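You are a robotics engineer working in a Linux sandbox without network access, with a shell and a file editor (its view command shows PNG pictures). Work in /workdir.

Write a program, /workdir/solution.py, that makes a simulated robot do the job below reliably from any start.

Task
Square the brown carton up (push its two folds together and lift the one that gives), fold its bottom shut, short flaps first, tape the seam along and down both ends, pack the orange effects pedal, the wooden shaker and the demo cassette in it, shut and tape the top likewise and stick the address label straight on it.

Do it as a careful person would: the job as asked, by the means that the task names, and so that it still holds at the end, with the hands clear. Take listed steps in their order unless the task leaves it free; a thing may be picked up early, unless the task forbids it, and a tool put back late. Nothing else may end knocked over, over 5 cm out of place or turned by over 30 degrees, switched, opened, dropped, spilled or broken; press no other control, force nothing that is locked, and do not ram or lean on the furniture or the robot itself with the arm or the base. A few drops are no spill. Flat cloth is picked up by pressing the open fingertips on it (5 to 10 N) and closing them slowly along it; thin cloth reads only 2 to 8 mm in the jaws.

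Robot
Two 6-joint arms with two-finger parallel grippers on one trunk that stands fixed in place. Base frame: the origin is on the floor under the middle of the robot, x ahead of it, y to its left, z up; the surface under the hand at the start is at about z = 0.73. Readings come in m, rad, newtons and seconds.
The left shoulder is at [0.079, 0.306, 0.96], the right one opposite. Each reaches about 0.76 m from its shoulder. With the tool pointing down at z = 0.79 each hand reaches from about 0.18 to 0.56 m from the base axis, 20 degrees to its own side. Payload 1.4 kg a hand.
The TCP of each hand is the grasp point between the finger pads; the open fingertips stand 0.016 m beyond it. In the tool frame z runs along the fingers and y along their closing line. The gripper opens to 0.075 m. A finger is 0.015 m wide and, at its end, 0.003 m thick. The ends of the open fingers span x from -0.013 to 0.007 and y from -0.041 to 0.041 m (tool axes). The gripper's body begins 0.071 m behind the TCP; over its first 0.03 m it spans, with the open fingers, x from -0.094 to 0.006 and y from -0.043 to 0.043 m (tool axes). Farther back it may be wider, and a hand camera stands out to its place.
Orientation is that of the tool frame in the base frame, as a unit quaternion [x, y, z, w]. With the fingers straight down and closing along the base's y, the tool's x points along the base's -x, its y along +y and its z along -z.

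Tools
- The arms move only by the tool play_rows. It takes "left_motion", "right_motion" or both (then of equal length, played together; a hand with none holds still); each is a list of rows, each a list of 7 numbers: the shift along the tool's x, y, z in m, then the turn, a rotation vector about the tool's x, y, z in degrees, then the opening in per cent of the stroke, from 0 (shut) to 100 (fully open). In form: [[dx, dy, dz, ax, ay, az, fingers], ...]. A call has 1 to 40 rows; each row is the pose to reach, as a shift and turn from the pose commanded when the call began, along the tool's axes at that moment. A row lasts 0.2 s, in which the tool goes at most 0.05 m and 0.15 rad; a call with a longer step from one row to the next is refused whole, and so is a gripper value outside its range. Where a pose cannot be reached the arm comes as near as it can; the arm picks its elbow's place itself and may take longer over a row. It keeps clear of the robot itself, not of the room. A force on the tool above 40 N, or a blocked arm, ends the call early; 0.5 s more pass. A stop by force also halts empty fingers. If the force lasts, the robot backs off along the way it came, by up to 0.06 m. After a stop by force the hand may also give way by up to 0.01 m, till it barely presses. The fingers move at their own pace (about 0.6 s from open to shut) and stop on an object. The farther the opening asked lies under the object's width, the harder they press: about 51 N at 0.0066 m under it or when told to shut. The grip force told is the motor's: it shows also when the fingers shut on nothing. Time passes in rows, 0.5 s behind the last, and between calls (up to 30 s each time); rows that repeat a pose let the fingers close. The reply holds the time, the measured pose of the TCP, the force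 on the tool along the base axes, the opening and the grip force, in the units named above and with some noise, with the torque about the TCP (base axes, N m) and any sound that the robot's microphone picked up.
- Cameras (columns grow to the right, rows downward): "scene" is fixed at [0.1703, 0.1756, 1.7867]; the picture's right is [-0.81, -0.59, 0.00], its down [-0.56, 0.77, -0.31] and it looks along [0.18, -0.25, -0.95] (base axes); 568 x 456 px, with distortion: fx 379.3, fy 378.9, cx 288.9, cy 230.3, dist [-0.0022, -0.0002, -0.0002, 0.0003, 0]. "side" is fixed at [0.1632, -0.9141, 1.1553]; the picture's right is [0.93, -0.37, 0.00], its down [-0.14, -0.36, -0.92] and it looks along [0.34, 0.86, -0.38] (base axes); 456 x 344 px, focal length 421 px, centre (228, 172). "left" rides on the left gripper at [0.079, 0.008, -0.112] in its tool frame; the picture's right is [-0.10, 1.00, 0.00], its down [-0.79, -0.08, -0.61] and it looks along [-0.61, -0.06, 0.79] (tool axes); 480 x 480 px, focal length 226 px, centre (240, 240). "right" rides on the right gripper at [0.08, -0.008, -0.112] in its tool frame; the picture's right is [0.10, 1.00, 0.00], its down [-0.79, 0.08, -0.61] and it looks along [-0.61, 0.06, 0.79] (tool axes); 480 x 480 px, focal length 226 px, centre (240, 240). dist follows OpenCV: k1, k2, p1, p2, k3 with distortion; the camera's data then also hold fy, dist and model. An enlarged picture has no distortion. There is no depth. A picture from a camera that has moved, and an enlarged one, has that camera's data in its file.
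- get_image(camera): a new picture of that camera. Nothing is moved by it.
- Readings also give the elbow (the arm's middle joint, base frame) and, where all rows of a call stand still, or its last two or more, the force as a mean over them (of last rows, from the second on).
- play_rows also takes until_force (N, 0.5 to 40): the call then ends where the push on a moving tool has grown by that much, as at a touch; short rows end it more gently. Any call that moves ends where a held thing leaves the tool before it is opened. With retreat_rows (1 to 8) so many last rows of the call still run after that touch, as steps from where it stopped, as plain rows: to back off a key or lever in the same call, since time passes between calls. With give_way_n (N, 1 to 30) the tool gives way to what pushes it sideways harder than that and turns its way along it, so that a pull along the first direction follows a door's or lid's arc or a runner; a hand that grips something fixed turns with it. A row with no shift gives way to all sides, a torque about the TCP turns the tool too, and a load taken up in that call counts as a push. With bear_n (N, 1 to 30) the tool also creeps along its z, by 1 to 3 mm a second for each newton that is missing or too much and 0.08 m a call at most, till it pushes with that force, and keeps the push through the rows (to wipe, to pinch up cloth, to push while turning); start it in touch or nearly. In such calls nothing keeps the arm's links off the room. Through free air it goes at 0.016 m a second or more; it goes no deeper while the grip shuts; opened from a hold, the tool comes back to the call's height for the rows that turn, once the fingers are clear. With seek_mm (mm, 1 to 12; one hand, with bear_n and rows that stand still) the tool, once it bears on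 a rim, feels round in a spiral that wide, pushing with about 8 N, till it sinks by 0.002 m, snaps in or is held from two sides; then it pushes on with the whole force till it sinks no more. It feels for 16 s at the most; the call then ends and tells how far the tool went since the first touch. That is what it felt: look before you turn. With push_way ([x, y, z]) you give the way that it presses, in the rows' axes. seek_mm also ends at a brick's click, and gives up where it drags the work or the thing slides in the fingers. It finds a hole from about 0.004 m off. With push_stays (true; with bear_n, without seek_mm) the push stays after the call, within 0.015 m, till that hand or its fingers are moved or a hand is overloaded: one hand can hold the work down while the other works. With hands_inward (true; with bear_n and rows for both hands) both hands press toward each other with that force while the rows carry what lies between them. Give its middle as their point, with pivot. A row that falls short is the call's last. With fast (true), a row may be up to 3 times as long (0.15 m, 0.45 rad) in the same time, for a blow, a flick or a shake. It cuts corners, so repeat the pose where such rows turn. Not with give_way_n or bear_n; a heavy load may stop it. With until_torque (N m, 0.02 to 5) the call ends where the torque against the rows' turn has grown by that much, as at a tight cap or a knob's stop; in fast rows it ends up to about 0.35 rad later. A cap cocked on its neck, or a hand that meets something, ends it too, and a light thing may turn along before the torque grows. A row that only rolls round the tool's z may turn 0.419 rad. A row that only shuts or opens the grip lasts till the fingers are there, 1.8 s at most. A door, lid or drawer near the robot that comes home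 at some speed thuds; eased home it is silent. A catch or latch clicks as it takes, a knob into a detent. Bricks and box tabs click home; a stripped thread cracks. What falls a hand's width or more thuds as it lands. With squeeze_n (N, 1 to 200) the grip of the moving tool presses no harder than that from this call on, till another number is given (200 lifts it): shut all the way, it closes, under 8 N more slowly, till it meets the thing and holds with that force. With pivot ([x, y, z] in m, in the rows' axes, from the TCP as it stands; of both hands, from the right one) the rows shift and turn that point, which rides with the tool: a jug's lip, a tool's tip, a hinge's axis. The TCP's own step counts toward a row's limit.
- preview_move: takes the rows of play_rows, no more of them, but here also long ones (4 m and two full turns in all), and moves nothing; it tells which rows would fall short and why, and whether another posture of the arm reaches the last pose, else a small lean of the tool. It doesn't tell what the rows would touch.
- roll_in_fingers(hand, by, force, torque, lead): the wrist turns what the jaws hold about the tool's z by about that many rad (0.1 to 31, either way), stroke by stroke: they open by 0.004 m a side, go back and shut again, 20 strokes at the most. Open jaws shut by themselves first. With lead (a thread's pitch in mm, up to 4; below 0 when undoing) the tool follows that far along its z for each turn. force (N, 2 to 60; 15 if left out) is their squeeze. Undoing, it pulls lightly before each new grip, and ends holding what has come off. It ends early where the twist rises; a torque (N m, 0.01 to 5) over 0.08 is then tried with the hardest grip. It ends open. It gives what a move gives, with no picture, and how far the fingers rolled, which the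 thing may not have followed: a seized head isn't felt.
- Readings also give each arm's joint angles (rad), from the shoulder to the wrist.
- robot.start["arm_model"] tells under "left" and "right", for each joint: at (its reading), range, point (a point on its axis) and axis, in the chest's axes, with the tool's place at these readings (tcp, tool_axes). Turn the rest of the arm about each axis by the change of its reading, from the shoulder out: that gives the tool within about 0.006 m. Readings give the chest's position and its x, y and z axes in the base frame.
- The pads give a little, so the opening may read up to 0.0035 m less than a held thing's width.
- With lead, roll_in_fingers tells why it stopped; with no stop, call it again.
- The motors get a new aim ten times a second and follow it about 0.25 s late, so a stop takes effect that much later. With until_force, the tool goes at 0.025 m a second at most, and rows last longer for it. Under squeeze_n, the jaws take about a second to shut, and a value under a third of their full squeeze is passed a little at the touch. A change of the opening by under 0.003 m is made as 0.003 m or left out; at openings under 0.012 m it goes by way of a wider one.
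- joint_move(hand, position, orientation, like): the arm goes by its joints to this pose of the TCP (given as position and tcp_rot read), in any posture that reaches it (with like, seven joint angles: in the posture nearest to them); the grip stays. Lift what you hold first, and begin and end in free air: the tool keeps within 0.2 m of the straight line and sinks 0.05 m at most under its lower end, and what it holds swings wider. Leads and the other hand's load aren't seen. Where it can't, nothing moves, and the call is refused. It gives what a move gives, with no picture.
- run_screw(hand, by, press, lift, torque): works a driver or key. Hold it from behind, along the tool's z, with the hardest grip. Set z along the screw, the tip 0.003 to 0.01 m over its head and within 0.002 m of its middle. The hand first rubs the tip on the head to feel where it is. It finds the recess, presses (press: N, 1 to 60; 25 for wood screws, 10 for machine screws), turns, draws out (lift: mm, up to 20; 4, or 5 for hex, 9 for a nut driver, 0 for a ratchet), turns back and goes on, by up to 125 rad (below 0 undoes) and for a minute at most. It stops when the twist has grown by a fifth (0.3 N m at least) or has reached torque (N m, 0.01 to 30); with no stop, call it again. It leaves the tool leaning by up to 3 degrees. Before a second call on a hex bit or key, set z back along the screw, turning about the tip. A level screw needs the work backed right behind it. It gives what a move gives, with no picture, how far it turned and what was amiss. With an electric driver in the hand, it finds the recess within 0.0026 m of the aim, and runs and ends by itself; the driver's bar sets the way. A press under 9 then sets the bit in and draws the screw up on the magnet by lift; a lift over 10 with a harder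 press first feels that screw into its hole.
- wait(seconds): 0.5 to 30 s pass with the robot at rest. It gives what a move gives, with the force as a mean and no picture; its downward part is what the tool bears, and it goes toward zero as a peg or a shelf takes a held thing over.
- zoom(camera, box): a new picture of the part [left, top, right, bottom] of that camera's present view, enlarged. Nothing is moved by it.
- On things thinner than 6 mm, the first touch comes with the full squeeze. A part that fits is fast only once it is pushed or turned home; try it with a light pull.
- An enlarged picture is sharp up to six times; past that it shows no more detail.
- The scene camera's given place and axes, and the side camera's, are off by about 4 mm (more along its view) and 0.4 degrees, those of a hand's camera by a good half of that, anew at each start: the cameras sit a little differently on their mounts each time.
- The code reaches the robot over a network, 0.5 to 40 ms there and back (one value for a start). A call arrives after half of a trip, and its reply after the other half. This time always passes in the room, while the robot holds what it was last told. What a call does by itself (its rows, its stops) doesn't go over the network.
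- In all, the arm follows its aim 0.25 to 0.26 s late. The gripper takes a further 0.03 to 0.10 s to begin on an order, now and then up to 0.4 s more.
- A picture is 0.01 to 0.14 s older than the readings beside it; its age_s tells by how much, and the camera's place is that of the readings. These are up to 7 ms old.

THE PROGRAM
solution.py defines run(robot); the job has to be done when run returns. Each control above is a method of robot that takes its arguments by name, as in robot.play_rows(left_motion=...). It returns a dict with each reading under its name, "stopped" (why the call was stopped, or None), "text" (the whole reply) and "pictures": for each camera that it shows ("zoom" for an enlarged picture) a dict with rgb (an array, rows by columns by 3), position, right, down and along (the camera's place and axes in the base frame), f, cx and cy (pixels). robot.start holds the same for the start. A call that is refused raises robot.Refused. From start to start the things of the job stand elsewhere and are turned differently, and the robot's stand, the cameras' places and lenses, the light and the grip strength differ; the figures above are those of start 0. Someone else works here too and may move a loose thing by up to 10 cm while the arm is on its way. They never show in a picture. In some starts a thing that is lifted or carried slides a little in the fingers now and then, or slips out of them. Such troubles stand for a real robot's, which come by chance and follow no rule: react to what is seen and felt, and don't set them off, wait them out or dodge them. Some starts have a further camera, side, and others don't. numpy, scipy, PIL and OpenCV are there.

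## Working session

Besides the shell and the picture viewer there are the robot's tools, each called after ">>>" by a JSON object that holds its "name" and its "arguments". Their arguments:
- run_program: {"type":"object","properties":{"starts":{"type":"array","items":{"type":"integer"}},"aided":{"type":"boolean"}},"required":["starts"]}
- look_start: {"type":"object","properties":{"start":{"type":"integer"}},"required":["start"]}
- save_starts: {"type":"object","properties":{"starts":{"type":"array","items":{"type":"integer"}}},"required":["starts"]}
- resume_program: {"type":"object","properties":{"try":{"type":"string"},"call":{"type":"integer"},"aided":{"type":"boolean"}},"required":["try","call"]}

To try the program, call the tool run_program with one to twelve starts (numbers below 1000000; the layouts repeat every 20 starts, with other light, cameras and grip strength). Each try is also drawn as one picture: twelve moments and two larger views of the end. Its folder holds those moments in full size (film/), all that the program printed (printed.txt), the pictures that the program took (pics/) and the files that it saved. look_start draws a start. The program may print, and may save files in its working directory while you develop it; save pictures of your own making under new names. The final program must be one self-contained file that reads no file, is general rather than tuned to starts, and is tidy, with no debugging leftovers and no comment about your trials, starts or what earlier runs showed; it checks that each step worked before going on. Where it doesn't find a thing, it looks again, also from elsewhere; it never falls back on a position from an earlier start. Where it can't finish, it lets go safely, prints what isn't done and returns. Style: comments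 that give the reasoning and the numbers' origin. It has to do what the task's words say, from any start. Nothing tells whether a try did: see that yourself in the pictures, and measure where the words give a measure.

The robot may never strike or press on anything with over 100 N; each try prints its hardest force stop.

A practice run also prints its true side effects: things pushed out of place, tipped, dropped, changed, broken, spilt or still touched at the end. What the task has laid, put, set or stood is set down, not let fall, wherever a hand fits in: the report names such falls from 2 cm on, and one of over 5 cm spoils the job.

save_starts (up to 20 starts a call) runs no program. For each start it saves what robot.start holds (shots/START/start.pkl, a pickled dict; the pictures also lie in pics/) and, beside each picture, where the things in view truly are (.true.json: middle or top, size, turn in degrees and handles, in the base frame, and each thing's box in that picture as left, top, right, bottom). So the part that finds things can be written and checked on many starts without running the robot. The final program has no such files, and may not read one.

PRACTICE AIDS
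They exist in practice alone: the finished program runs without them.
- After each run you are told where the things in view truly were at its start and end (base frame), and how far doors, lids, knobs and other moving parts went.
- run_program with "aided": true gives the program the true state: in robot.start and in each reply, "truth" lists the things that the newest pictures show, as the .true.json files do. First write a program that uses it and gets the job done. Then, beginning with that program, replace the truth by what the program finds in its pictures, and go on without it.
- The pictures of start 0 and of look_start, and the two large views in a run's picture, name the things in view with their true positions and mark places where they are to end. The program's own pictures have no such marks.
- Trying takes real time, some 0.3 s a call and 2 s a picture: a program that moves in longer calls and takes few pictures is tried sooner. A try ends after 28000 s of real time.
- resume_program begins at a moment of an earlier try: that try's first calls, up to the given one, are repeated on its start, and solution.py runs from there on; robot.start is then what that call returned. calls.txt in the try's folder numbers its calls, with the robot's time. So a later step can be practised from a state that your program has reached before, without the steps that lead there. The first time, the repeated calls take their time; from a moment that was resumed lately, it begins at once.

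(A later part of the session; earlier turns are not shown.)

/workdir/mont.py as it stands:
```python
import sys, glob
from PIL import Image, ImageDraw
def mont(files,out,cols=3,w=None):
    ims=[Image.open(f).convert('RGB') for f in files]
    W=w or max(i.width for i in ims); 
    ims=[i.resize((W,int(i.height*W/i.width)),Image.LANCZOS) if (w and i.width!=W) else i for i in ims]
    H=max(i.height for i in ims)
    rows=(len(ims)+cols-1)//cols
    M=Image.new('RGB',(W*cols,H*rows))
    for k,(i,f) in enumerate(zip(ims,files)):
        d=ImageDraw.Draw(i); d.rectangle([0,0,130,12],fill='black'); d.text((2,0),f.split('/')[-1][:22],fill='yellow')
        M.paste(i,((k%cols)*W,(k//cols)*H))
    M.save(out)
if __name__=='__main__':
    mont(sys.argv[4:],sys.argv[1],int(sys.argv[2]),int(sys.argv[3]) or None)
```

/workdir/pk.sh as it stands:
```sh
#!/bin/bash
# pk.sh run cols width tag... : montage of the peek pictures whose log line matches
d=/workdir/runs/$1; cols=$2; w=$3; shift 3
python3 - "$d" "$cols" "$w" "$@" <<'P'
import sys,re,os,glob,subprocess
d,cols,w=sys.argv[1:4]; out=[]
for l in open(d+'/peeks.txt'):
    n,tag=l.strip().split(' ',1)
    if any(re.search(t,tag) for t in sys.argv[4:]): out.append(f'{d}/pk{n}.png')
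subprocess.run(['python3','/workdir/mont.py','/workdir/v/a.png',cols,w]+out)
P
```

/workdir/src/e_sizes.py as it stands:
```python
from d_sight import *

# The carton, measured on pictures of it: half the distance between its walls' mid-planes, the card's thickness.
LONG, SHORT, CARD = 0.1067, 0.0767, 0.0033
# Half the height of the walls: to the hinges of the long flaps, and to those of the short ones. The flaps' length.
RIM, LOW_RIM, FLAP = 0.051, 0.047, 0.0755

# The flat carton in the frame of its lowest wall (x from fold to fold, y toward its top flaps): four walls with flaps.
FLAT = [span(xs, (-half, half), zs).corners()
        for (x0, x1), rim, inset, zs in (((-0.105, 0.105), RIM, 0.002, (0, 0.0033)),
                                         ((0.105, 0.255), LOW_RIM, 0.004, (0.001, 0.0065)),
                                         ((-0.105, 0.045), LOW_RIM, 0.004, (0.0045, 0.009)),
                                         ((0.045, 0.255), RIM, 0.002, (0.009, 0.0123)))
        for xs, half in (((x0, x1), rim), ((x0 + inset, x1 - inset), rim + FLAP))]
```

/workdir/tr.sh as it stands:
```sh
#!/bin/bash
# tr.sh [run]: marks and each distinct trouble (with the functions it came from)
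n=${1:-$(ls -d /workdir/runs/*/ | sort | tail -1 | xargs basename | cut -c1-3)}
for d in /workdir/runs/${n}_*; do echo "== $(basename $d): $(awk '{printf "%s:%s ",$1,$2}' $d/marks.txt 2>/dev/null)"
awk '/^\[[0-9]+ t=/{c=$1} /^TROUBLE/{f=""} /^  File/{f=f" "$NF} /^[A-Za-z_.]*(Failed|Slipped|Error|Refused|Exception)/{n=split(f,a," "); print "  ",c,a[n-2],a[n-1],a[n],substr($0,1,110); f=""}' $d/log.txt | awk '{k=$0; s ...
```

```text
truly, at the start (base frame, m): brown carton middle [0.274, -0.117, 0.732], turned -71.0 degrees; orange effects pedal middle [0.52, -0.047, 0.749], turned -163.0 degrees; brown carton inside top [0.231, -0.131, 0.808], turned -71.0 degrees; wooden shaker middle [0.259, 0.141, 0.748], turned 177.0 degrees; demo cassette middle [0.518, -0.237, 0.765], turned -68.0 degrees; address label middle [0.455, 0.132, 0.805], turned -78.0 degrees; brown carton back wall middle [0.322, -0.258, 0.741], turned to 178.0 degrees (shut 90.0, open 0.0); brown carton back bottom flap middle [0.238, -0.287, 0.741], turned to 0.0 degrees (shut 90.0, open 0.0); brown carton right wall middle [0.332, -0.287, 0.734], turned to 2.0 degrees (shut 90.0, open 0.0); brown carton right bottom flap middle [0.252, -0.314, 0.734], turned to -0.0 degrees (shut 90.0, open 0.0); brown carton back top flap middle [0.406, -0.23, 0.741], turned to 0.0 degrees (shut 90.0, open 0.0); brown carton right top flap middle [0.412, -0.259, 0.734], turned to -0.0 degrees (shut 90.0, open 0.0); brown carton left top flap middle [0.344, -0.061, 0.738], turned to 0.0 degrees (shut 90.0, open 0.0); brown carton left wall middle [0.264, -0.088, 0.738], turned to 2.0 degrees (shut 90.0, open 0.0); brown carton front bottom flap middle [0.19, -0.145, 0.732], turned to 0.0 degrees (shut 90.0,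 open 0.0); brown carton front top flap middle [0.358, -0.088, 0.732], turned to 0.0 degrees (shut 90.0, open 0.0)
truly, at the end (base frame, m): brown carton middle [-0.123, -0.727, 0.126], turned 81.0 degrees; orange effects pedal middle [0.52, -0.047, 0.749], turned -163.0 degrees; brown carton inside top [-0.048, -0.739, 0.082], turned 81.0 degrees; wooden shaker middle [0.259, 0.141, 0.748], turned 177.0 degrees; demo cassette middle [0.233, -0.516, 0.765], turned -165.0 degrees; address label middle [0.455, 0.132, 0.805], turned -78.0 degrees; woofer ring middle [0.265, 0.295, 0.735], turned -90.0 degrees; woofer middle [0.265, 0.415, 0.759], turned -90.0 degrees; grey baffle middle [0.44, 0.288, 0.741], turned 0.0 degrees; plywood frame middle [0.44, 0.435, 0.742], turned 0.0 degrees; label feeder middle [0.481, 0.137, 0.767], turned -78.0 degrees
truly, parts that move: brown carton back wall turns from 90 (shut) to 0 (open) degrees: 178 at the start, 45 to 178 on the way, 92.7 at the end; brown carton back bottom flap turns from 90 (shut) to 0 (open) degrees: 0 at the start, -3 to 0 on the way, -0.6 at the end; brown carton right wall turns from 90 (shut) to 0 (open) degrees: 2 at the start, 2 to 135 on the way, 87.3 at the end; brown carton right bottom flap turns from 90 (shut) to 0 (open) degrees: -0 at the start, -0 to 134.9 on the way, 74.1 at the end; brown carton back top flap turns from 90 (shut) to 0 (open) degrees: 0 at the start, 0 to 1.2 on the way, 1.1 at the end; brown carton right top flap turns from 90 (shut) to 0 (open) degrees: -0 at the start, -0 to -0 on the way, 0 at the end; brown carton left top flap turns from 90 (shut) to 0 (open) degrees: 0 at the start, 0 to 0 on the way, -0 at the end; brown carton left wall turns from 90 (shut) to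 0 (open) degrees: 2 at the start, 2 to 135 on the way, 87.3 at the end

start 21: the program ran to its end; ended at 1008 s after 553 calls; force stops 4, the hardest at 44 N; side effects: pk pedal is still touched; picture: runs/107_start21/film.png
truly, at the start (base frame, m): brown carton middle [0.369, -0.127, 0.732], turned -85.0 degrees; orange effects pedal middle [0.484, 0.063, 0.749], turned 8.0 degrees; brown carton inside top [0.324, -0.13, 0.808], turned -85.0 degrees; wooden shaker middle [0.323, 0.118, 0.748], turned 21.0 degrees; demo cassette middle [0.591, -0.09, 0.765], turned -116.0 degrees; address label middle [0.591, 0.115, 0.805], turned -70.0 degrees; woofer middle [0.365, 0.415, 0.759], turned -90.0 degrees; brass thumb nut middle [0.345, 0.513, 0.737], turned -90.0 degrees; brown carton back bottom flap middle [0.293, -0.283, 0.741], turned to 0.0 degrees (shut 90.0, open 0.0); brown carton back wall middle [0.381, -0.276, 0.741], turned to 178.0 degrees (shut 90.0, open 0.0); brown carton right bottom flap middle [0.299, -0.313, 0.734], turned to -0.0 degrees (shut 90.0, open 0.0); brown carton right wall middle [0.384, -0.306, 0.734], turned to 2.0 degrees (shut 90.0, open 0.0); brass thumb nut middle [0.4, 0.513, 0.737], turned -90.0 degrees; brown carton front bottom flap middle [0.28, -0.134, 0.732], turned to 0.0 degrees (shut 90.0, open 0.0); brown carton left bottom flap middle [0.282, -0.104, 0.738], turned to 0.0 degrees (shut 90.0, open 0.0); brown carton left wall middle [0.366, -0.097, 0.738], turned to 2.0 degrees (shut 90.0, open 0.0)
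truly, at the end (base frame, m): brown carton middle [0.503, -0.166, 0.885], turned -118.0 degrees; orange effects pedal middle [0.47, -0.198, 0.907], turned -118.0 degrees; brown carton inside top [0.542, -0.187, 0.809], turned -118.0 degrees; wooden shaker middle [0.323, 0.118, 0.748], turned 21.0 degrees; demo cassette middle [0.632, -0.104, 0.738], turned -82.0 degrees; address label middle [0.591, 0.115, 0.805], turned -70.0 degrees; brown carton front top flap middle [0.424, -0.124, 0.884], turned to 1.4 degrees (shut 90.0, open 0.0); brown carton front bottom flap middle [0.548, -0.189, 0.847], turned to 90.1 degrees (shut 90.0, open 0.0); brown carton right top flap middle [0.377, -0.221, 0.809], turned to -0.0 degrees (shut 90.0, open 0.0); brown carton right wall middle [0.452, -0.261, 0.808], turned to 89.0 degrees (shut 90.0, open 0.0); brown carton right bottom flap middle [0.512, -0.249, 0.808], turned to 89.8 degrees (shut 90.0, open 0.0); brown carton left bottom flap middle [0.575, -0.128, 0.809], turned to 91.1 degrees (shut 90.0, open 0.0); brown carton back bottom flap middle [0.546, -0.192, 0.77], turned to 89.9 degrees (shut 90.0, open 0.0); brown carton left top flap middle [0.476, -0.036, 0.809], turned to 5.4 degrees (shut 90.0, open 0.0); brown carton left wall middle [0.552, -0.072, 0.808], turned to 89.0 degrees (shut 90.0, open 0.0); brown carton back top flap middle [0.423, -0.126, 0.733], turned to 1.2 degrees (shut 90.0, open 0.0)
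truly, parts that move: brown carton back bottom flap turns from 90 (shut) to 0 (open) degrees: 0 at the start, -2.8 to 90.3 on the way, 89.9 at the end; brown carton back wall turns from 90 (shut) to 0 (open) degrees: 178 at the start, 45 to 178 on the way, 91 at the end; brown carton right bottom flap turns from 90 (shut) to 0 (open) degrees: -0 at the start, -0 to 138.8 on the way, 89.8 at the end; brown carton right wall turns from 90 (shut) to 0 (open) degrees: 2 at the start, 2 to 135 on the way, 89 at the end; brown carton front bottom flap turns from 90 (shut) to 0 (open) degrees: 0 at the start, -0.3 to 90.4 on the way, 90.1 at the end; brown carton left bottom flap turns from 90 (shut) to 0 (open) degrees: 0 at the start, 0 to 169.5 on the way, 91.1 at the end; brown carton left wall turns from 90 (shut) to 0 (open) degrees: 2 at the start, 2 to 135 on the way, 89 at the end; brown carton back top flap turns from 90 (shut) to 0 (open) degrees: 0 at the start, -3.2 to 3.9 on the way, 1.2 at the end

start 20: the program ran to its end; ended at 1214 s after 682 calls; force stops 1, the hardest at 40 N; side effects: none; picture: runs/107_start20/film.png
truly, at the start (base frame, m): brown carton middle [0.436, -0.219, 0.732], turned -69.0 degrees; orange effects pedal middle [0.396, -0.019, 0.749], turned 48.0 degrees; brown carton inside top [0.394, -0.234, 0.808], turned -69.0 degrees; wooden shaker middle [0.445, 0.092, 0.748], turned -69.0 degrees; demo cassette middle [0.648, -0.266, 0.765], turned -70.0 degrees; address label middle [0.6, 0.052, 0.805], turned -88.0 degrees; woofer middle [0.365, 0.365, 0.759], turned -90.0 degrees; brass thumb nut middle [0.345, 0.463, 0.737], turned -90.0 degrees; brass thumb nut middle [0.4, 0.463, 0.737], turned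 -90.0 degrees; brown carton left bottom flap middle [0.346, -0.22, 0.738], turned to 0.0 degrees (shut 90.0, open 0.0); brown carton front bottom flap middle [0.353, -0.25, 0.732], turned to 0.0 degrees (shut 90.0, open 0.0); brown carton left wall middle [0.425, -0.19, 0.738], turned to 2.0 degrees (shut 90.0, open 0.0); woofer ring middle [0.365, 0.245, 0.735], turned -90.0 degrees; brown carton back bottom flap middle [0.405, -0.39, 0.741], turned to 0.0 degrees (shut 90.0, open 0.0); brown carton left top flap middle [0.505, -0.161, 0.738], turned to 0.0 degrees (shut 90.0, open 0.0); plywood frame middle [0.54, 0.385, 0.742], turned 0.0 degrees
truly, at the end (base frame, m): brown carton middle [0.519, -0.132, 0.782], turned -51.0 degrees; orange effects pedal middle [0.476, -0.223, 0.757], turned 130.0 degrees; brown carton inside top [0.459, -0.18, 0.738], turned -51.0 degrees; wooden shaker middle [0.441, -0.17, 0.754], turned -49.0 degrees; demo cassette middle [0.461, -0.193, 0.768], turned -141.0 degrees; address label middle [0.438, -0.196, 0.835], turned -141.0 degrees; woofer middle [0.365, 0.365, 0.759], turned -90.0 degrees; woofer ring middle [0.365, 0.245, 0.735], turned -90.0 degrees; brass thumb nut middle [0.4, 0.463, 0.737], turned -90.0 degrees; plywood frame middle [0.54, 0.385, 0.742], turned 0.0 degrees; grey baffle middle [0.54, 0.238, 0.741], turned 0.0 degrees; speaker back panel middle [0.52, 0.565, 0.788], turned -90.0 degrees; brown carton back wall middle [0.402, -0.232, 0.782], turned to 91.6 degrees (shut 90.0, open 0.0); brown carton back top flap middle [0.432, -0.208, 0.833], turned to 90.1 degrees (shut 90.0, open 0.0); label feeder middle [0.626, 0.053, 0.767], turned -88.0 degrees; oak parts strip middle [0.375, 0.635, 0.736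], turned -90.0 degrees
truly, parts that move: brown carton left bottom flap turns from 90 (shut) to 0 (open) degrees: 0 at the start, 0 to 170.8 on the way, 89.7 at the end; brown carton front bottom flap turns from 90 (shut) to 0 (open) degrees: 0 at the start, 0 to 90.4 on the way, 90 at the end; brown carton left wall turns from 90 (shut) to 0 (open) degrees: 2 at the start, 2 to 135 on the way, 88.4 at the end; brown carton back bottom flap turns from 90 (shut) to 0 (open) degrees: 0 at the start, -5 to 90.3 on the way, 90 at the end; brown carton left top flap turns from 90 (shut) to 0 (open) degrees: 0 at the start, 0 to 168.3 on the way, 94 at the end; brown carton back wall turns from 90 (shut) to 0 (open) degrees: 178 at the start, 45 to 178 on the way, 91.6 at the end; brown carton right bottom flap turns from 90 (shut) to 0 (open) degrees: -0 at the start, -0 to 137.7 on the way, 89.7 at the end; brown carton front top flap turns from 90 (shut) to 0 (open) degrees: 0 at the start, -0.8 to 90.3 on the way, 90.2 at the end
```

```bash
cd /workdir; ./tr.sh 107 6
```

```text
== 107_start16: survey:71 square:196 stand:207 close1:338 seal1:432 turn:459 pedal:484 
   [473 <lambda> pack uncover a_base.Failed: the shaker is out of both hands' reach
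== 107_start17: survey:66 square:160 stand:172 close1:283 seal1:378 turn:402 pedal:421 shaker:459 cassette:484 close2:578 seal2:653 label:702 tidy:726 
== 107_start20: survey:65 square:149 stand:159 close1:258 seal1:351 turn:374 pedal:394 shaker:413 cassette:443 close2:536 seal2:611 label:659 tidy:682 
== 107_start21: survey:66 square:104 stand:115 close1:230 seal1:320 turn:372 
   [411 pack stow glide a_base.Failed: a move was stopped: stopped in row 3 (right hand): the force on the tool passed its limit at 42
   [447 pack stow glide a_base.Failed: a move was stopped: stopped in row 3 (right hand): the force on the tool passed its limit at 44
   [502 pack stow glide a_base.Failed: a move was stopped: stopped in row 4 (right hand): the force on the tool passed its limit at 41
   [552 pack stow glide a_base.Failed: a move was stopped: stopped in row 4 (right hand): the force on the tool passed its limit at 42
   [552  stow glide a_base.Failed: a move was stopped: stopped in row 4 (right hand): the force on the tool passed its limit at 42
== 107_start26: survey:65 square:172 stand:184 close1:294 seal1:369 turn:394 pedal:413 shaker:432 cassette:462 close2:548 seal2:624 label:672 tidy:678 
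== 107_start27: survey:65 square:146 stand:158 close1:269 seal1:341 turn:364 pedal:384 shaker:403 cassette:427 close2:511 seal2:694 label:744 tidy:768 
== 107_start35: survey:65 square:139 stand:150 close1:257 seal1:330 turn:344 pedal:381 shaker:401 cassette:448 close2:534 seal2:608 label:655 tidy:678 
== 107_start38: survey:68 square:125 stand:135 close1:243 seal1:339 turn:367 pedal:387 shaker:422 cassette:463 close2:548 seal2:623 label:683 tidy:705 
== 107_start43: survey:69 square:111 stand:125 close1:240 seal1:335 turn:358 pedal:377 shaker:413 cassette:438 close2:531 seal2:605 label:659 tidy:690 
== 107_start52: survey:70 square:164 stand:176 close1:286 seal1:380 turn:404 pedal:425 shaker:464 cassette:507 close2:593 seal2:668 label:722 tidy:742 
== 107_start53: survey:66 square:174 stand:186 
   [243 shut close track a_base.Failed: the carton does not lie or stand as it should
   [250  attempt track a_base.Failed: the carton does not lie or stand as it should
   [264 f attempt track a_base.Failed: the carton does not lie or stand as it should
== 107_start9: survey:65 square:105 stand:119 close1:227 seal1:388 turn:432 pedal:481 shaker:501 cassette:540 close2:635 seal2:711 label:761 tidy:785 
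```

```bash
cd /workdir; sed -n '/MARK seal1/,/^\[42[0-9]/p' runs/107_start21/log.txt | grep -v "^  File\|^    " | cut -c1-230 | head -70; ./pk.sh 107_start21 3 456 '^swing' '^hangs' '^down'
```

```text
MARK seal1 call 320 t=567 real 151 MB 235
arrange 0 0.56 1.25 [1.0, 1.0, 1.0, 1.0, 1.0, 1.0, 1.0, 1.0]
swing [array([ 0.94,  0.  , -0.34]), array([-0.5 ,  0.71, -0.49])]
[324 t=584] peek swing [-109.  -25.   92.] [-7. -0.  0.] [111. -26.  89.] [ 7.  1. -1.] th=89 bbf=90 fbf=90 lbf=94 rbf=90 [0.356, -0.245, 0.859] -59 91
[326 t=589] peek hangs th=89 bbf=90 fbf=90 lbf=91 rbf=90 ltf=5 [0.463, -0.191, 0.893] -90 163
[328 t=594] peek down th=89 bbf=90 fbf=90 rbf=90 ftf=2 ltf=5 [0.51, -0.158, 0.885] -92 180
[332 t=605] track 0.86 [  0.463  -0.159 -91.117] 89 [0. 0. 0. 0.] | true th=89 ftf=2 ltf=5 [0.51, -0.158, 0.885] -92 180 err [  29.   -4. -102.] 0.9
[334 t=608] track 0.94 [  0.466  -0.159 -91.281] 89 [0. 0. 0. 0.] | true th=89 ltf=5 [0.51, -0.158, 0.885] -92 180 err [  32.   -4. -102.] 0.7
[335 t=608] track 0.85 [  0.463  -0.159 -91.564] 89 [0. 0. 0. 0.] | true th=89 ltf=5 [0.51, -0.158, 0.885] -92 180 err [  30.   -4. -102.] 0.4
tape [[-0.3, -0.1, -0.1, -0.0, -0.2, 0.0, -0.1, -0.2, -0.1, -0.2, -0.1, -0.3, -0.2, -0.2, 0.0, -0.0, -0.1], [-0.3, -0.5, -0.2, -0.5, -0.2, -0.7, -0.3, -0.4, -0.4, -0.4, -0.4, -0.5, -0.4, -0.5, -0.5, -0.5, -0.4]]
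places [  0.44  -0.22 -50.  ] [1.26 0.8 ]
places [  0.463  -0.159 -91.564] [-11.29 -11.29]
places [  0.44  -0.22 -50.  ] [1.26 0.8 ]
arrange 265 0.62 1.29 [0.62, 1.0, 1.0, 0.88]
drag [  0.4632  -0.1586 -91.5641] [  0.4  -0.2 -62. ] 13
[345 t=636] track 0.86 [  0.464  -0.158 -90.135] 89 [0. 0. 0. 0.] | true th=89 ftf=2 ltf=5 [0.51, -0.158, 0.885] -92 180 err [  31.   -2. -102.] 1.9
[347 t=640] track 0.94 [  0.466  -0.157 -91.628] 89 [0. 0. 0. 0.] | true th=89 ltf=5 [0.51, -0.158, 0.885] -92 180 err [  33.   -2. -102.] 0.4
[348 t=640] track 0.85 [  0.463  -0.159 -90.397] 89 [0. 0. 0. 0.] | true th=89 ltf=5 [0.51, -0.158, 0.885] -92 180 err [  30.   -3. -102.] 1.6
places [  0.463  -0.159 -90.397] [-11.84 -11.84]
places [  0.44  -0.22 -50.  ] [1.26 0.8 ]
arrange 265 0.63 1.3 [0.63, 1.0, 1.0, 0.88]
drag [  0.4635  -0.1593 -90.3973] [  0.4  -0.2 -62. ] 13
[356 t=664] track 0.86 [  0.464  -0.158 -90.126] 89 [0. 0. 0. 0.] | true th=89 ftf=2 ltf=5 [0.51, -0.158, 0.885] -92 180 err [  31.   -2. -102.] 1.9
[358 t=668] track 0.95 [  0.465  -0.157 -92.12 ] 89 [0. 0. 0. 0.] | true th=89 ltf=5 [0.51, -0.158, 0.885] -92 180 err [  32.   -4. -102.] -0.1
[359 t=668] track 0.85 [  0.464  -0.159 -89.936] 89 [0. 0. 0. 0.] | true th=89 ltf=5 [0.51, -0.158, 0.885] -92 180 err [  31.   -3. -102.] 2.1
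places [  0.464  -0.159 -89.936] [-11.7 -11.7]
places [  0.44  -0.22 -50.  ] [1.26 0.8 ]
arrange 265 0.63 1.3 [0.63, 1.0, 1.0, 0.88]
drag [  0.4638  -0.1593 -89.9359] [  0.4  -0.2 -62. ] 13
[368 t=693] track 0.87 [  0.464  -0.158 -90.208] 89 [0. 0. 0. 0.] | true th=89 ftf=2 ltf=5 [0.51, -0.158, 0.885] -92 180 err [  30.   -2. -102.] 1.8
[370 t=697] track 0.94 [  0.465  -0.158 -91.28 ] 89 [0. 0. 0. 0.] | true th=89 ltf=5 [0.51, -0.158, 0.885] -92 180 err [  32.   -3. -102.] 0.7
[371 t=697] track 0.85 [  0.464  -0.159 -90.409] 89 [0. 0. 0. 0.] | true th=89 ltf=5 [0.51, -0.158, 0.885] -92 180 err [  30.   -3. -102.] 1.6
MARK turn call 372 t=699 real 112 MB 235
shift effects pedal left 2.89 [ 0.4801  0.0604 98.0203] [ 0.44  0.08 45.  ]
confirm effects pedal 0.91 [ 0.8  1.8 -0.6]
[380 t=712] taken effects pedal left 0.0397 [-0.26 -0.17 -0.95]
confirm effects pedal 0.36 [ 2.7  4.5 -3. ]
[404 t=754] taken effects pedal right 0.0397 [ 0.28 -0.   -0.96]
stow effects pedal -10 0.219 0.93 [0.33 0.36 0.38 0.4  0.44 0.54]
confirm carton 0.82 [-0.1  4.5 -4.6]
[411 t=766]   !! stopped in row 3 (right hand): the force on the tool passed its limit at 42 N (the readings are from after the
TROUBLE                                             ~~~~~~~~~^^^^^^^^^^^^^^^^^^^
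a_base.Failed: a move was stopped: stopped in row 3 (right hand): the force on the tool passed its limit at 42 N (the readings are from after the stop); the commanded pose is now the measured one

resync right 0.015 0.01
[422 t=788] track 0.85 [  0.463  -0.154 -90.74 ] 89 [0. 0. 0. 0.] | true th=89 fbf=90 rbf=90 ltf=5 [0.51, -0.153, 0.885] -92 180 err [  30.   -3. -102.] 1.3
```

View /workdir/v/a.png

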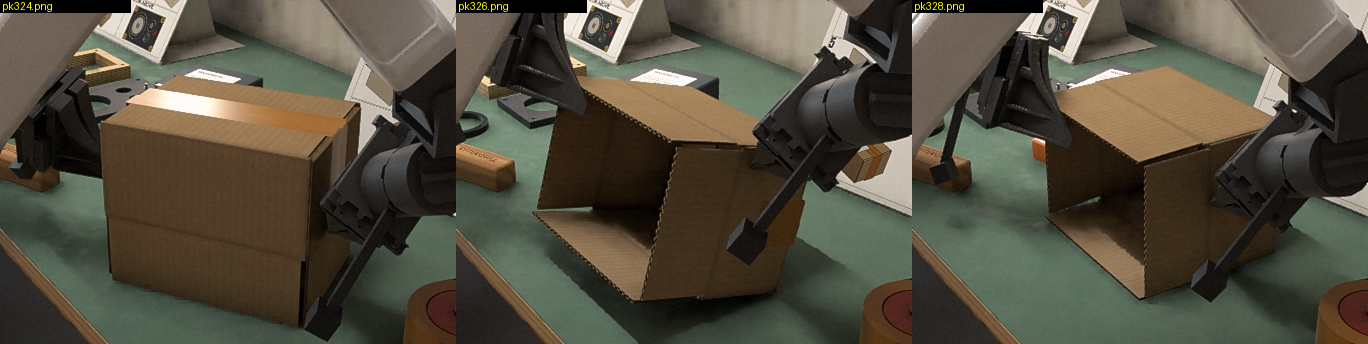

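```bash
cd /workdir; cat src/f_look.py; ls runs/107_start21/pics | awk -F_ '$1>=365 && $1<=400' | grep png | tr '\n' ' '; sed -n 326,336p runs/107_start21/calls.txt; cat t/ckl.py
```

```text
from e_sizes import *

EDGES = [(i, j) for i in range(8) for j in range(i) if np.abs(CUBE[i] - CUBE[j]).sum() == 2]


def sample(image, pixels):
    return ndimage.map_coordinates(image, pixels.T[::-1], order=1, mode="nearest")


def outline(view, boxes):
    """Points, 6 mm apart, on those edges of the boxes that make up their outline in this view."""
    points = np.vstack([np.linspace(box[i], box[j], int(np.linalg.norm(box[i] - box[j]) / 0.006) + 2)[1:-1]
                        for box in boxes for i, j in EDGES])
    pixels = view.pixel(points)
    seen = ((pixels > 3) & (pixels < view.size - 4)).all(1)
    inside = cv2.erode(silhouette(view, boxes, 2), np.ones((3, 3), np.uint8))
    column, row = (2 * pixels[seen] + 0.5).round().astype(int).T
    return points[seen][inside[row, column] == 0]


def border_map(picture):
    """The view, each pixel's signed distance from the border between card and bench, and where that means something."""
    card, bench = (ndimage.binary_opening(picture.evidence(name) > 0) for name in ("card", "bench"))
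    distance = ndimage.distance_transform_edt(~card) - ndimage.distance_transform_edt(~bench)
    known = ndimage.binary_erosion(ndimage.binary_closing(card | bench, iterations=2), iterations=3)
    return picture.view, cv2.GaussianBlur(distance, (0, 0), 0.8), known.astype(np.float32)


class Looker(Mover):
    """A body with eyes: takes pictures, gets out of their way and calibrates itself."""

    def __init__(self, robot):
        super().__init__(robot)
        self.lens = {camera: robot.start["pictures"][camera] for camera in self.mounts}
        self.first = {h: self.joints(h) for h in HANDS}
        self.tints = {}

    def expected(self, camera):
        """The view that a camera has just now (with an old picture in it)."""
        view = View(self.lens[camera], self.mounts[camera])
        if camera in HANDS:
            view.pose = self.pose(camera) * self.mounts[camera] * CAMERA[camera]
        return view

    def shoot(self, camera, points=None):
        """A camera's picture as it comes; with `points`, of the part that holds them, enlarged."""
        if points is None:
            return self.call("get_image", camera=camera)["pictures"][camera]
        view = self.expected(camera)
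        pixels = np.clip(view.pixel(points), 20, view.size - 20)
        box = np.r_[pixels.min(0) - 20, pixels.max(0) + 20]
        return self.call("zoom", camera=camera, box=box.tolist())["pictures"]["zoom"]

    def develop(self, camera, data):
        """A picture that was taken with the arms where they are now, ready for use."""
        view = self.view(camera, data)
        hulls = [block.corners() for block in self.trunk[:1]]
        for h in HANDS:
            parts = robot_hulls(self.arm[h], self.joints(h), self.width(h))
            hulls += parts[:3] if h == camera else parts
        ahead = [hull[(hull - view.pose.p) @ view.pose.R[:, 2] > 0.01] for hull in hulls]
        if camera not in self.tints:
            self.tints[camera] = bench_tint(view.rgb)
        return Picture(view, self.tints[camera], silhouette(view, [hull for hull in ahead if len(hull)]))

    def look(self, camera="scene", points=None):
        return self.develop(camera, self.shoot(camera, points))

    def sight_lines(self, points):
        """The scene camera's lines of sight to these points, as an obstacle."""
        eye = self.expected("scene").pose.p
        along = np.arange(0, 0.62, 0.03)[:, None, None]
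        return Cloud("view", sized((points + along * unit(eye - points)).reshape(-1, 3), 0.01))

    def park(self, hand, obstacles, points=None):
        """Draw a hand back beside its shoulder, where it hides the least of `points` from the scene camera."""
        arm, side = self.arm[hand], 1 if hand == "left" else -1
        poses = Pose.stack([by_tip(arm.base + r * heading(side * azimuth) + rise * UP,
                                   sin(lean) * heading(side * azimuth) - cos(lean) * UP, -heading(side * (azimuth + roll)))
                            for r, lean in ((0.17, 20), (0.22, 25), (0.27, 45), (0.33, 60)) for rise in (0.02, 0.07)
                            for azimuth in (0, 20, 40, 60, 80) for roll in (-45, 0, 45)])
        q = arm.solve(poses)[0]
        score = np.minimum(self.ease(hand, poses, list(obstacles) + [self.other(hand)]), 0.8)
        score -= 0.03 * np.linalg.norm(q - self.joints(hand), axis=1)
        if points is not None:
            score += 10 * np.minimum(clearance(arm_balls(arm, q, self.carried(hand)), [self.sight_lines(points)]), 0.02)
        self.travel(hand, poses[int(score.argmax())], obstacles)

    def clear_view(self, points, obstacles, hands=HANDS):
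        """Park the hands that stand between the scene camera and these points."""
        for h in hands:
            if clearance(arm_balls(self.arm[h], self.joints(h), self.carried(h)), [self.sight_lines(points)]) < 0.01:
                self.park(h, obstacles, points)

    def showing(self, hand, point, obstacles):
        """Poses that show a point to the hand's camera, and their ease."""
        axes = orientations(80)
        camera = Pose(R=axes) * CAMERA[hand]
        # The fingers cover the lower part of the picture, so the point goes a little above its middle.
        line = unit(camera.R[..., 2] - 0.3 * camera.R[..., 1])
        poses = Pose(np.vstack([point - far * line - camera.p for far in (0.25, 0.33)]), np.vstack([axes, axes]))
        poses = poses[np.tile(camera.R[:, 2, 2], 2) < -0.5]
        return poses, self.ease(hand, poses, list(obstacles) + [self.other(hand)], (), 0.0)

    def viewpoints(self, hand, point, obstacles, count):
        """Some of those poses, with the joints' angles as unlike as can be."""
        poses, ease = self.showing(hand, point, obstacles)
        poses = poses[ease >= min(0.6, np.sort(ease)[-count])]
        q = self.arm[hand].solve(poses)[0]
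        chosen = [0]
        for _ in range(count):
            unlike = np.linalg.norm((q[:, None] - q[chosen]) * vec(2, 1, 1, 1, 1, 0.7), axis=-1).min(1)
            chosen.append(int(unlike.argmax()))
        return [poses[i] for i in sorted(chosen[1:], key=lambda i: q[i, 5])]

    def calibrate(self, place, shots):
        """Find the errors of both arms and the three cameras from (camera, joints, *border_map) of the flat carton.

        The flat carton is a target of known size that lies on the bench, roughly at `place` (x, y, degrees).
        Returns its exact place and the share of its outline that then fits within 1.5 pixels.
        """
        # Likely errors: six joint zeros and the base's shift and turn for each arm, each camera's mount, the carton.
        arm_mean = np.r_[vec(0, 0.6, 0, 0, 0, 0) * DEG, 0, 0, 0, 0, -0.9 * DEG, 0]
        arm_spread = np.r_[vec(0.5, 0.4, 0.4, 2.2, 2, 3) * DEG, [0.012] * 3, [0.3 * DEG] * 3]
        mean = np.r_[arm_mean, arm_mean, np.zeros(18), place]
        spread = np.r_[arm_spread, arm_spread, np.tile([0.0025] * 3 + [0.25 * DEG] * 3, 2),
                       0.004, 0.004, 0.008, [0.4 * DEG] * 3, 0.03, 0.03, 3]
        angles = {h: np.array([self.first[h]] + [q for camera, q, *_ in shots if camera == h]) for h in HANDS}
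        told = {h: self.read[h].chain(angles[h])[0] for h in HANDS}

        def apply(x):
            """Take these errors as true; returns the carton's frame and the tools' errors at the start."""
            p = mean + spread * x
            self.mounts["scene"] = slight(p[36:42], np.array(self.lens["scene"]["position"]))
            corrections, off = {"scene": itertools.repeat(self.mounts["scene"])}, []
            for k, h in enumerate(HANDS):
                self.arm[h] = self.read[h].corrected(p[12 * k:12 * k + 12])
                self.mounts[h] = slight(p[24 + 6 * k:30 + 6 * k], CAMERA[h].p)
                true = self.arm[h].chain(angles[h])[0]
                moved = true * self.mounts[h] * told[h].inv()
                corrections[h] = iter([moved[i] for i in range(1, len(moved.p))])
                off.append(true.p[0] - told[h].p[0])
            for camera, _, view, *_ in shots:
                view.pose = next(corrections[camera]) * view.given
            return flat_pose(*p[42:]), np.concatenate(off)

        def misses(x):
            frame, off = apply(x)
            gaps = [sample(distance, view.pixel(frame(points))) for (*_, view, distance, _), points in zip(shots, outlines)]
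            return np.concatenate(gaps), off

        def residuals(x):
            gaps, off = misses(x)
            # Far misses count little. Neighbouring points err alike, so about ten of them make one measurement.
            # The robot's readings are true within 2 mm in the pose that it starts in.
            return np.r_[np.sign(gaps) * np.sqrt(np.log1p((gaps / scale) ** 2) / 3), x, off / 0.002]

        x = np.zeros(len(mean))
        for scale in (16, 8, 4, 2, 1, 1):
            frame = apply(x)[0]
            outlines = []
            for *_, view, _, known in shots:
                points = outline(view, [frame(box) for box in FLAT])
                outlines.append(frame.inv()(points[sample(known, view.pixel(points)) > 0.9]))
            x = optimize.least_squares(residuals, x, diff_step=None, max_nfev=8, ftol=1e-3).x
        return (mean + spread * x)[42:], float(np.mean(np.abs(misses(x)[0]) < 1.5))
367_zoom.png 369_zoom.png 371_zoom.png 376_zoom.png 378_zoom.png 379_zoom.png 380_zoom.png 390_zoom.png 392_zoom.png 393_zoom.png 326 588.9 s zoom
327 594.4 s play_rows
328 594.4 s zoom
329 596.8 s play_rows
330 601.0 s play_rows
331 604.6 s play_rows
332 604.6 s zoom
333 607.8 s play_rows
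334 607.8 s zoom
335 608.7 s zoom
336 609.1 s zoom
from off import *
import builtins, types
builtins.save=builtins.keep=lambda *a:None; builtins.log=print; builtins.peek=lambda *a,**k:None; builtins.now=lambda b:''
def load(run,name,cls):
    d=sorted(glob.glob(f'/workdir/runs/{run}*'))[0]
    k=[l.split() for l in open(d+'/marks.txt') if l.split()[0]==name][-1][2]
    d,start,_,_=pickle.load(open(f'/workdir/ck/{k}.pkl','rb'))
    b=cls(types.SimpleNamespace(start=start)); d.pop("trunk"); d.pop("loose",0); b.__dict__.update(d)
    def play(rows,options):
        for h in rows[-1]: b.cmd[h],b.grip[h]=rows[-1][h]
        setq(b,{h:b.arm[h].solve(b.cmd[h])[0] for h in HANDS})
        for h in HANDS: b.state[h+'_grip_width']=b.grip[h] if h not in b.held else 0.022
        m=min(b.arm[h].solve(Pose.stack([r[h][0] for r in rows]))[1].min() for h in rows[0])
        if m<0: print('   !! out of reach',list(rows[0]),round(m,2))
    b.play=play; b.wait=lambda *a:None; b.track=lambda *a:None; b.confirm=lambda *a:True; b.find=lambda *a:None
    return b
def pic(b,run,name,cam='scene'):
    import json; from PIL import Image
    d=sorted(glob.glob(f'/workdir/runs/{run}*'))[0]; j=json.load(open(f'{d}/pics/{name}.json')); j['rgb']=np.array(Image.open(f'{d}/pics/{name}.png').convert('RGB'))
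    return b.develop(cam,j)
```

```bash
cd /workdir; cat src/d_sight.py; cat t/dbg.py t/r6.py | head -150
```

```text
from c_space import *

# Colours as (log R/G, log B/G) less those of the green bench top, which takes out each camera's cast.
TINTS = {"bench": (0, 0), "grey": (0.2, 0.12), "card": (0.41, -0.18), "wood": (0.54, -0.33), "tape": (0.66, -0.76),
         "orange": (0.87, -1.25), "red": (1.25, -0.03), "blue": (-0.5, 0.28), "yellow": (0.33, -0.58)}
COLD = ("bench", "grey", "blue")


def log_colour(rgb):
    logs = np.log(cv2.GaussianBlur(rgb.astype(np.float32), (0, 0), 0.8) + 4)
    return logs[..., [0, 2]] - logs[..., 1:2], logs[..., 1]


def bench_tint(rgb):
    """The bench's colour in a picture of bench and card: where both of them are frequent."""
    tint = log_colour(rgb)[0].reshape(-1, 2)
    bins = np.arange(-0.5, 0.11, 0.01)
    counts = [ndimage.gaussian_filter(np.histogram2d(*(tint - TINTS[name]).T, bins=[bins, bins])[0], 2)
              for name in ("bench", "card")]
    return bins[list(np.unravel_index((counts[0] * counts[1]).argmax(), counts[0].shape))] + 0.005


def silhouette(view, hulls, scale=1):
    """The picture's mask of a union of convex bodies."""
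    mask = np.zeros((scale * view.size[::-1]).astype(int), np.uint8)
    pixels = np.clip(((view.pixel(np.concatenate(hulls)) + 0.5) * scale - 0.5) * 16, -1e5, 1e5).round().astype(np.int32)
    first = 0
    for hull in hulls:
        cv2.fillConvexPoly(mask, cv2.convexHull(pixels[first:first + len(hull)]), 1, shift=4)
        first += len(hull)
    return mask


def robot_hulls(arm, q, opening):
    """An arm as convex bodies with 4 mm to spare: two fingers, the gripper's parts, the links."""
    own = hand_balls(opening)
    balls, finger = arm_balls(arm, q, own), np.arange(48)
    parts = [finger[own[finger, 1] < 0], finger[own[finger, 1] > 0], np.r_[48:60], np.r_[60:63], np.r_[63:68],
             np.r_[68:75], np.r_[68, 75, 76], np.r_[62, 74, 77, 78]]
    rays = unit(np.vstack([CUBE, np.eye(3), -np.eye(3)]))
    return [(balls[part, None, :3] + (1.1 * balls[part, None, 3:] + 0.004) * rays).reshape(-1, 3) for part in parts]


class Picture:
    """A view with its colours sorted out. `hidden` marks what the robot itself covers."""

    def __init__(self, view, bench, hidden):
        self.view, self.hidden = view, hidden > 0
        tint, self.light = log_colour(view.rgb)
        self.far = {name: np.linalg.norm(tint - np.float32(bench + colour), axis=-1) for name, colour in TINTS.items()}
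        bench = self.light[self.far["bench"] < 0.1]
        self.light -= np.median(bench if len(bench) else self.light)
        # Under a grey level of 12 the colour is noise; from 30 on it is sound.
        # What is grey and darker than the bench may be a part of the robot, and so tells nothing.
        murky = (self.far["grey"] < 0.17) & (self.light < -0.3)
        self.trust = np.clip((view.rgb[..., 1] - 12.0) / 18, 0, 1) * ~self.hidden * ~murky

    def evidence(self, *names):
        """From 1 where a pixel has one of these colours to -1 where it has another; 0 where it can't be told."""
        if names[-1] == "white":
            # Paper is 0.45 to 0.8 lighter than the bench in log terms; other grey things here are darker than it.
            white = np.minimum(self.evidence("grey"), np.clip((self.light - 0.1) * 5, -1, 1)) * ~self.hidden
            return np.where(white > 0, white, self.evidence(*names[:-1])) if names[:-1] else white
        own = np.min([self.far[name] for name in names], 0)
        other = np.min([far for name, far in self.far.items() if name not in names], 0)
        evidence = np.clip(2 * (other - own) / (other + own), -1, 1) * self.trust
        if names[0] not in COLD:
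            # Shade and sheen turn one warm colour into another, so those speak only weakly against each other.
            evidence[(evidence < 0) & (other < np.min([self.far[name] for name in COLD], 0))] *= 0.15
        return evidence.astype(np.float32)


def covered(view, evidence, hulls):
    return float(np.vdot(evidence, silhouette(view, hulls).astype(np.float32)))


def best_fit(score, start, steps, rounds=3):
    """The parameters near `start` with the highest score; `steps` are their likely errors."""
    x, steps = np.array(start, float), np.array(steps, float)
    for size in 0.35 ** np.arange(rounds):
        simplex = np.vstack([0 * x, np.eye(len(x))]) - 1 / (len(x) + 1)
        simplex[0] = 0
        found = optimize.minimize(lambda d: -score(x + d * steps * size), 0 * x, method="Nelder-Mead",
                                  options=dict(initial_simplex=simplex, xatol=0.06, fatol=1e9, maxfev=60 * len(x)))
        x = x + found.x * steps * size
    return x


def agreement(view, evidence, hulls):
    """How well a shape matches, from 0 to 1: it has the colour inside its outline and lacks it just outside.

    A shape with less than half of its outline in sight matches the less for it.
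    """
    inside = silhouette(view, hulls)
    width = int(np.clip(np.sqrt(inside.sum()) / 15, 1, 8))
    near, far = (cv2.dilate(inside, np.ones((2 * k + 1,) * 2, np.uint8)) for k in (1, 1 + width))
    inner, outer = evidence[inside > 0], evidence[far > near]
    whole = cv2.convexHull(view.pixel(np.concatenate(hulls)).astype(np.float32))
    share = np.count_nonzero(outer) / (cv2.arcLength(whole, True) * width + 1)
    within, without = (np.maximum(part, 0).sum() / (np.abs(part).sum() + 1) for part in (inner, outer))
    return float(within - without) * min(1.0, share / 0.5)


def blobs(mask, least):
    """The pixels (column, row) of each patch of at least so many, the largest first."""
    count, labels, stats, _ = cv2.connectedComponentsWithStats(mask.astype(np.uint8))
    order = sorted(range(1, count), key=lambda i: -stats[i, cv2.CC_STAT_AREA])
    return [np.argwhere(labels == i)[:, ::-1] for i in order if stats[i, cv2.CC_STAT_AREA] >= least]
import pickle, os, json, glob, types, traceback, time
from h_survey import *
from PIL import Image
np.set_printoptions(precision=4,suppress=True,linewidth=200)
_log=None
def log(*a):
    global _log
    if _log is None: _log=open('log.txt','a')
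    print(*a,file=_log); _log.flush()
import builtins; builtins.log=log
OFF=[0]; TRUTH={}; SHOTS=[]
def now(b): return f"[{OFF[0]+b.robot._n-1} t={b.state['t']:.0f}]"
def st(b,h,tag=''):
    P=b.pose(h); e=P.p-b.cmd[h].p
    log(now(b),f"{tag} {h}: tip",np.round(P(0,0,TIP)*1000).astype(int),'lag',np.round(e*1000).astype(int),'F',b.force(h),'w',b.width(h))
def carton_truth(b):
    T=b.state.get('truth') or []
    c=[t for t in T if t['name']=='brown carton']
    sh=lambda n:''.join(w[0] for w in n.split()[2:])
    A={sh(t['name']):t['now'] for t in T if 'now' in t and 'carton' in t['name']}
    th=A.get('lw',A.get('rw',180-A.get('bw',999)))
    return f'th={th:.0f} '+' '.join(f"{k}={A[k]:.0f}" for k in sorted(A,key=lambda k:k[::-1]) if k[-1]=='f' and abs(A[k])>1.5)+' '+' '.join(f"{t['centre']} {t['yaw']:.0f} {t['tilt']}" for t in c)
builtins.st=st; builtins.now=now; builtins.carton_truth=carton_truth
def peek(b,tag='',X=None,r=0.22,cam='side'):
    """a picture for my own eyes, and the carton's true state"""
    P=b.robot.start.get('pictures',{}) if not hasattr(b,'allcams') else b.allcams
    if cam not in P: cam='scene'
    X=b.things['carton'].middle() if X is None else X
    v=View(P[cam]); u=v.pixel(X); k=r*v.f[0]/v.pose.inv()(X)[2]
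    try:
        r=b.call('zoom',camera=cam,box=np.clip([u[0]-k,u[1]-k*.8,u[0]+k,u[1]+k*.8],0,np.r_[v.size,v.size]).tolist())
        n=OFF[0]+b.robot._n-1; save(f'pk{n:03d}',r['pictures']['zoom']['rgb']); open('peeks.txt','a').write(f'{n:03d} {tag}\n')
    except b.robot.Refused as e: log('zoom refused')
    log(now(b),'peek',tag,carton_truth(b))
builtins.peek=peek
_call=Body.call
def _spy(self,name,**a):
    r=_call(self,name,**a)
    for t in r.get('truth') or []: TRUTH[t['name']]=t
    if r.get('stopped'): log(now(self),"  !!",r['stopped'][:110])
    if name=='play_rows' and not r.get('stopped') and re.search('short|near as|clear of',r['text']): log(now(self),'  !!',[l[:200] for l in r['text'].split('\n') if re.search('short|near as|clear of',l)])
    H=[l for l in r.get('text','').split('\n') if 'sound' in l or 'microphone' in l]
    if H: log(now(self),'  !! heard:',H)
    return r
Body.call=_spy
_dev=Looker.develop
def _develop(self,camera,data):
    p=_dev(self,camera,data); self.last=p; return p
Looker.develop=_develop
def keep(name,obj): pickle.dump(obj,open(name+'.pkl','wb'))
def drawn(view,hulls,im=None,col=(255,0,255)):
    im=view.rgb.copy() if im is None else im
    for h in hulls: cv2.polylines(im,[cv2.convexHull((view.pixel(h).clip(-5e3,5e3)*16).round().astype(np.int32))],True,col,1,cv2.LINE_AA,4)
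    return im
def save(name,rgb): Image.fromarray(np.ascontiguousarray(rgb)).save(name+'.png')
NAMES={'effects pedal':('orange effects pedal',90),'shaker':('wooden shaker',90),'cassette':('demo cassette',0),'label':('address label',90),'tape gun':('tape gun',0)}
def errors(b):
    out=[]
    for k,(v,o) in NAMES.items():
        t=b.things[k]; x=[t for n,t in TRUTH.items() if v in n and 'centre' in t]
        if x and t.frame is not None: out.append(f"{k[:3]} {np.round((t.frame.p[:2]-x[0]['centre'][:2])*1000)} {wrap(bearing(t.frame.R[:,0])-x[0]['yaw']-o,180):.1f}")
    log('errors',*out)
def key(state): return '%.2f_%.4f_%.4f'%(state['t'],sum(state['left_position']),sum(state['right_position']))
def stages(robot,cls,steps):
    """steps: list of (name, function(b))"""
    done=None
    if robot.start['t']>0:
        num=lambda k: np.array([float(x) for x in k.split('_')])
        far=lambda f: np.abs((num(os.path.basename(f)[:-4])-num(key(robot.start)))*(1,300,300)).sum()
        f=min(glob.glob('/workdir/ck/*.pkl'),key=far); log('resume',f,key(robot.start))
        d,start,done,OFF[0]=pickle.load(open(f,'rb'))
        b=cls(types.SimpleNamespace(start=start)); d.pop("trunk"); d.pop("loose",0); b.__dict__.update(d); b.robot=robot
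        if not all(hasattr(z,"name") and z.name!="work" for z in b.zone): b.zone=[]
        b.state.update({k:v for k,v in robot.start.items() if k!='pictures'})
    else:
        start=dict(robot.start); b=cls(robot); b.allcams=start['pictures']
    names=[n for n,_ in steps]
    for name,s in steps[names.index(done)+1 if done else 0:]:
        t0=time.time()
        try: s(b)
        except Exception:
            log(traceback.format_exc()[-600:]); peek(b,'failed') if b.things['carton'].frame is not None else 0; return
        b.wait(0.5); n=OFF[0]+robot._n-1
        pickle.dump(({k:v for k,v in b.__dict__.items() if k not in('robot','last')},start,name,n),open(f'/workdir/ck/{key(b.state)}.pkl','wb'))
        os.symlink(f'/workdir/ck/{key(b.state)}.pkl',f'ck_{name}.pkl') if 0 else open('marks.txt','a').write(f'{name} {n} {key(b.state)}\n')
        log(f'MARK {name} call {n} t={b.state["t"]:.0f} real {time.time()-t0:.0f} MB {__import__("resource").getrusage(0).ru_maxrss>>10}')
builtins.save=save; builtins.keep=keep
from r2 import *
from o_pack import *
class Dev(Packer):
    def __init__(s,r): super().__init__(r); B[0]=s
T1,T2=FIRST_TOP,SECOND_TOP
def square(b): b.reserve((T1,T2)); b.square(); errors(b)
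def inside(b,tag):
    c=b.carton
    b.face('right',c.frame(0,-0.01,0.02),UP); p=b.look('right'); save('in_'+tag,p.view.rgb); keep('in_'+tag,(p,c.frame,b.state.get('truth')))
    log('inside',*[f"{t['name'][-6:]} {np.round(1000*c.frame.inv()(np.array(t['centre'])))} {round(wrap(t['yaw']-bearing(c.frame.R[:,0]),180))} {t['tilt']}" for t in b.state['truth'] if any(k in t['name'] for k in ('pedal','shaker','cassette'))])
def pk(name):
    def f(b): b.pack(b.things[name]); inside(b,name[:3]); b.track()
    return f
def turnover(b): b.turn_over(); b.reserve((T2,)); b.bring_to_work((T2,))
def close(T):
    def f(b): b.close(); b.bring_to_work((T,))
    return f
STEPS=[('survey',survey),('square',square),('stand',lambda b:b.stand((T1,T2))),('close1',close(T1)),('seal1',Dev.seal),('turn',turnover),
 ('pedal',pk('effects pedal')),('shaker',pk('shaker')),('cassette',pk('cassette')),('close2',close(T2)),('seal2',Dev.seal)]
def run(robot): stages(robot,Dev,STEPS)
```

```bash
cd /workdir; d=runs/107_start21; python3 mont.py v/a.png 3 480 $d/pics/376_zoom.png $d/pics/378_zoom.png $d/pics/379_zoom.png $d/pics/380_zoom.png; sed -n 1,60p t/r2.py
```

```text
from dbg import *
from k_open import *
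import g_things
_tr=Carton.track
def tr(self,picture,ignore):
    if self is not B[0].carton: return _tr(self,picture,ignore)
    m=_tr(self,picture,ignore); b=B[0]
    log(now(b),'track',round(m,2),np.round(place_of(self.frame),3),round(self.shear),np.round(self.flaps),'| true',carton_truth(b),terr(b))
    k=f'trk{b.robot._n+OFF[0]:03d}'; keep(k,(picture.view,b.tints['scene'],picture.hidden,ignore,copy.copy(self),b.state.get('truth'))); save(k,drawn(picture.view,self.shape()))
    return m
def terr(b):
    t=[t for t in b.state.get('truth') or [] if t['name']=='brown carton']
    if not t or b.carton.stance=='flat': return ''
    d=min((b.carton.parts([k])[0].frame.p-t[0]['centre'] for k in (2,3)),key=np.linalg.norm)
    return f"err {np.round(d*1000)} {wrap(bearing(b.carton.frame.R[:,0])-t[0]['yaw'],180):.1f}"
Carton.track=tr
B=[None]
class Dev(Opener):
    def __init__(s,r): super().__init__(r); B[0]=s
def survey(b): b.survey(); errors(b)
def stand(b):
    x=min(0.44,b.carton.frame.p[0]+0.03); b.stand_up(flat_pose(x,-0.2,-80))
def run(robot): stages(robot,Dev,[('survey',survey),('square',Opener.square),('stand',stand)])
```

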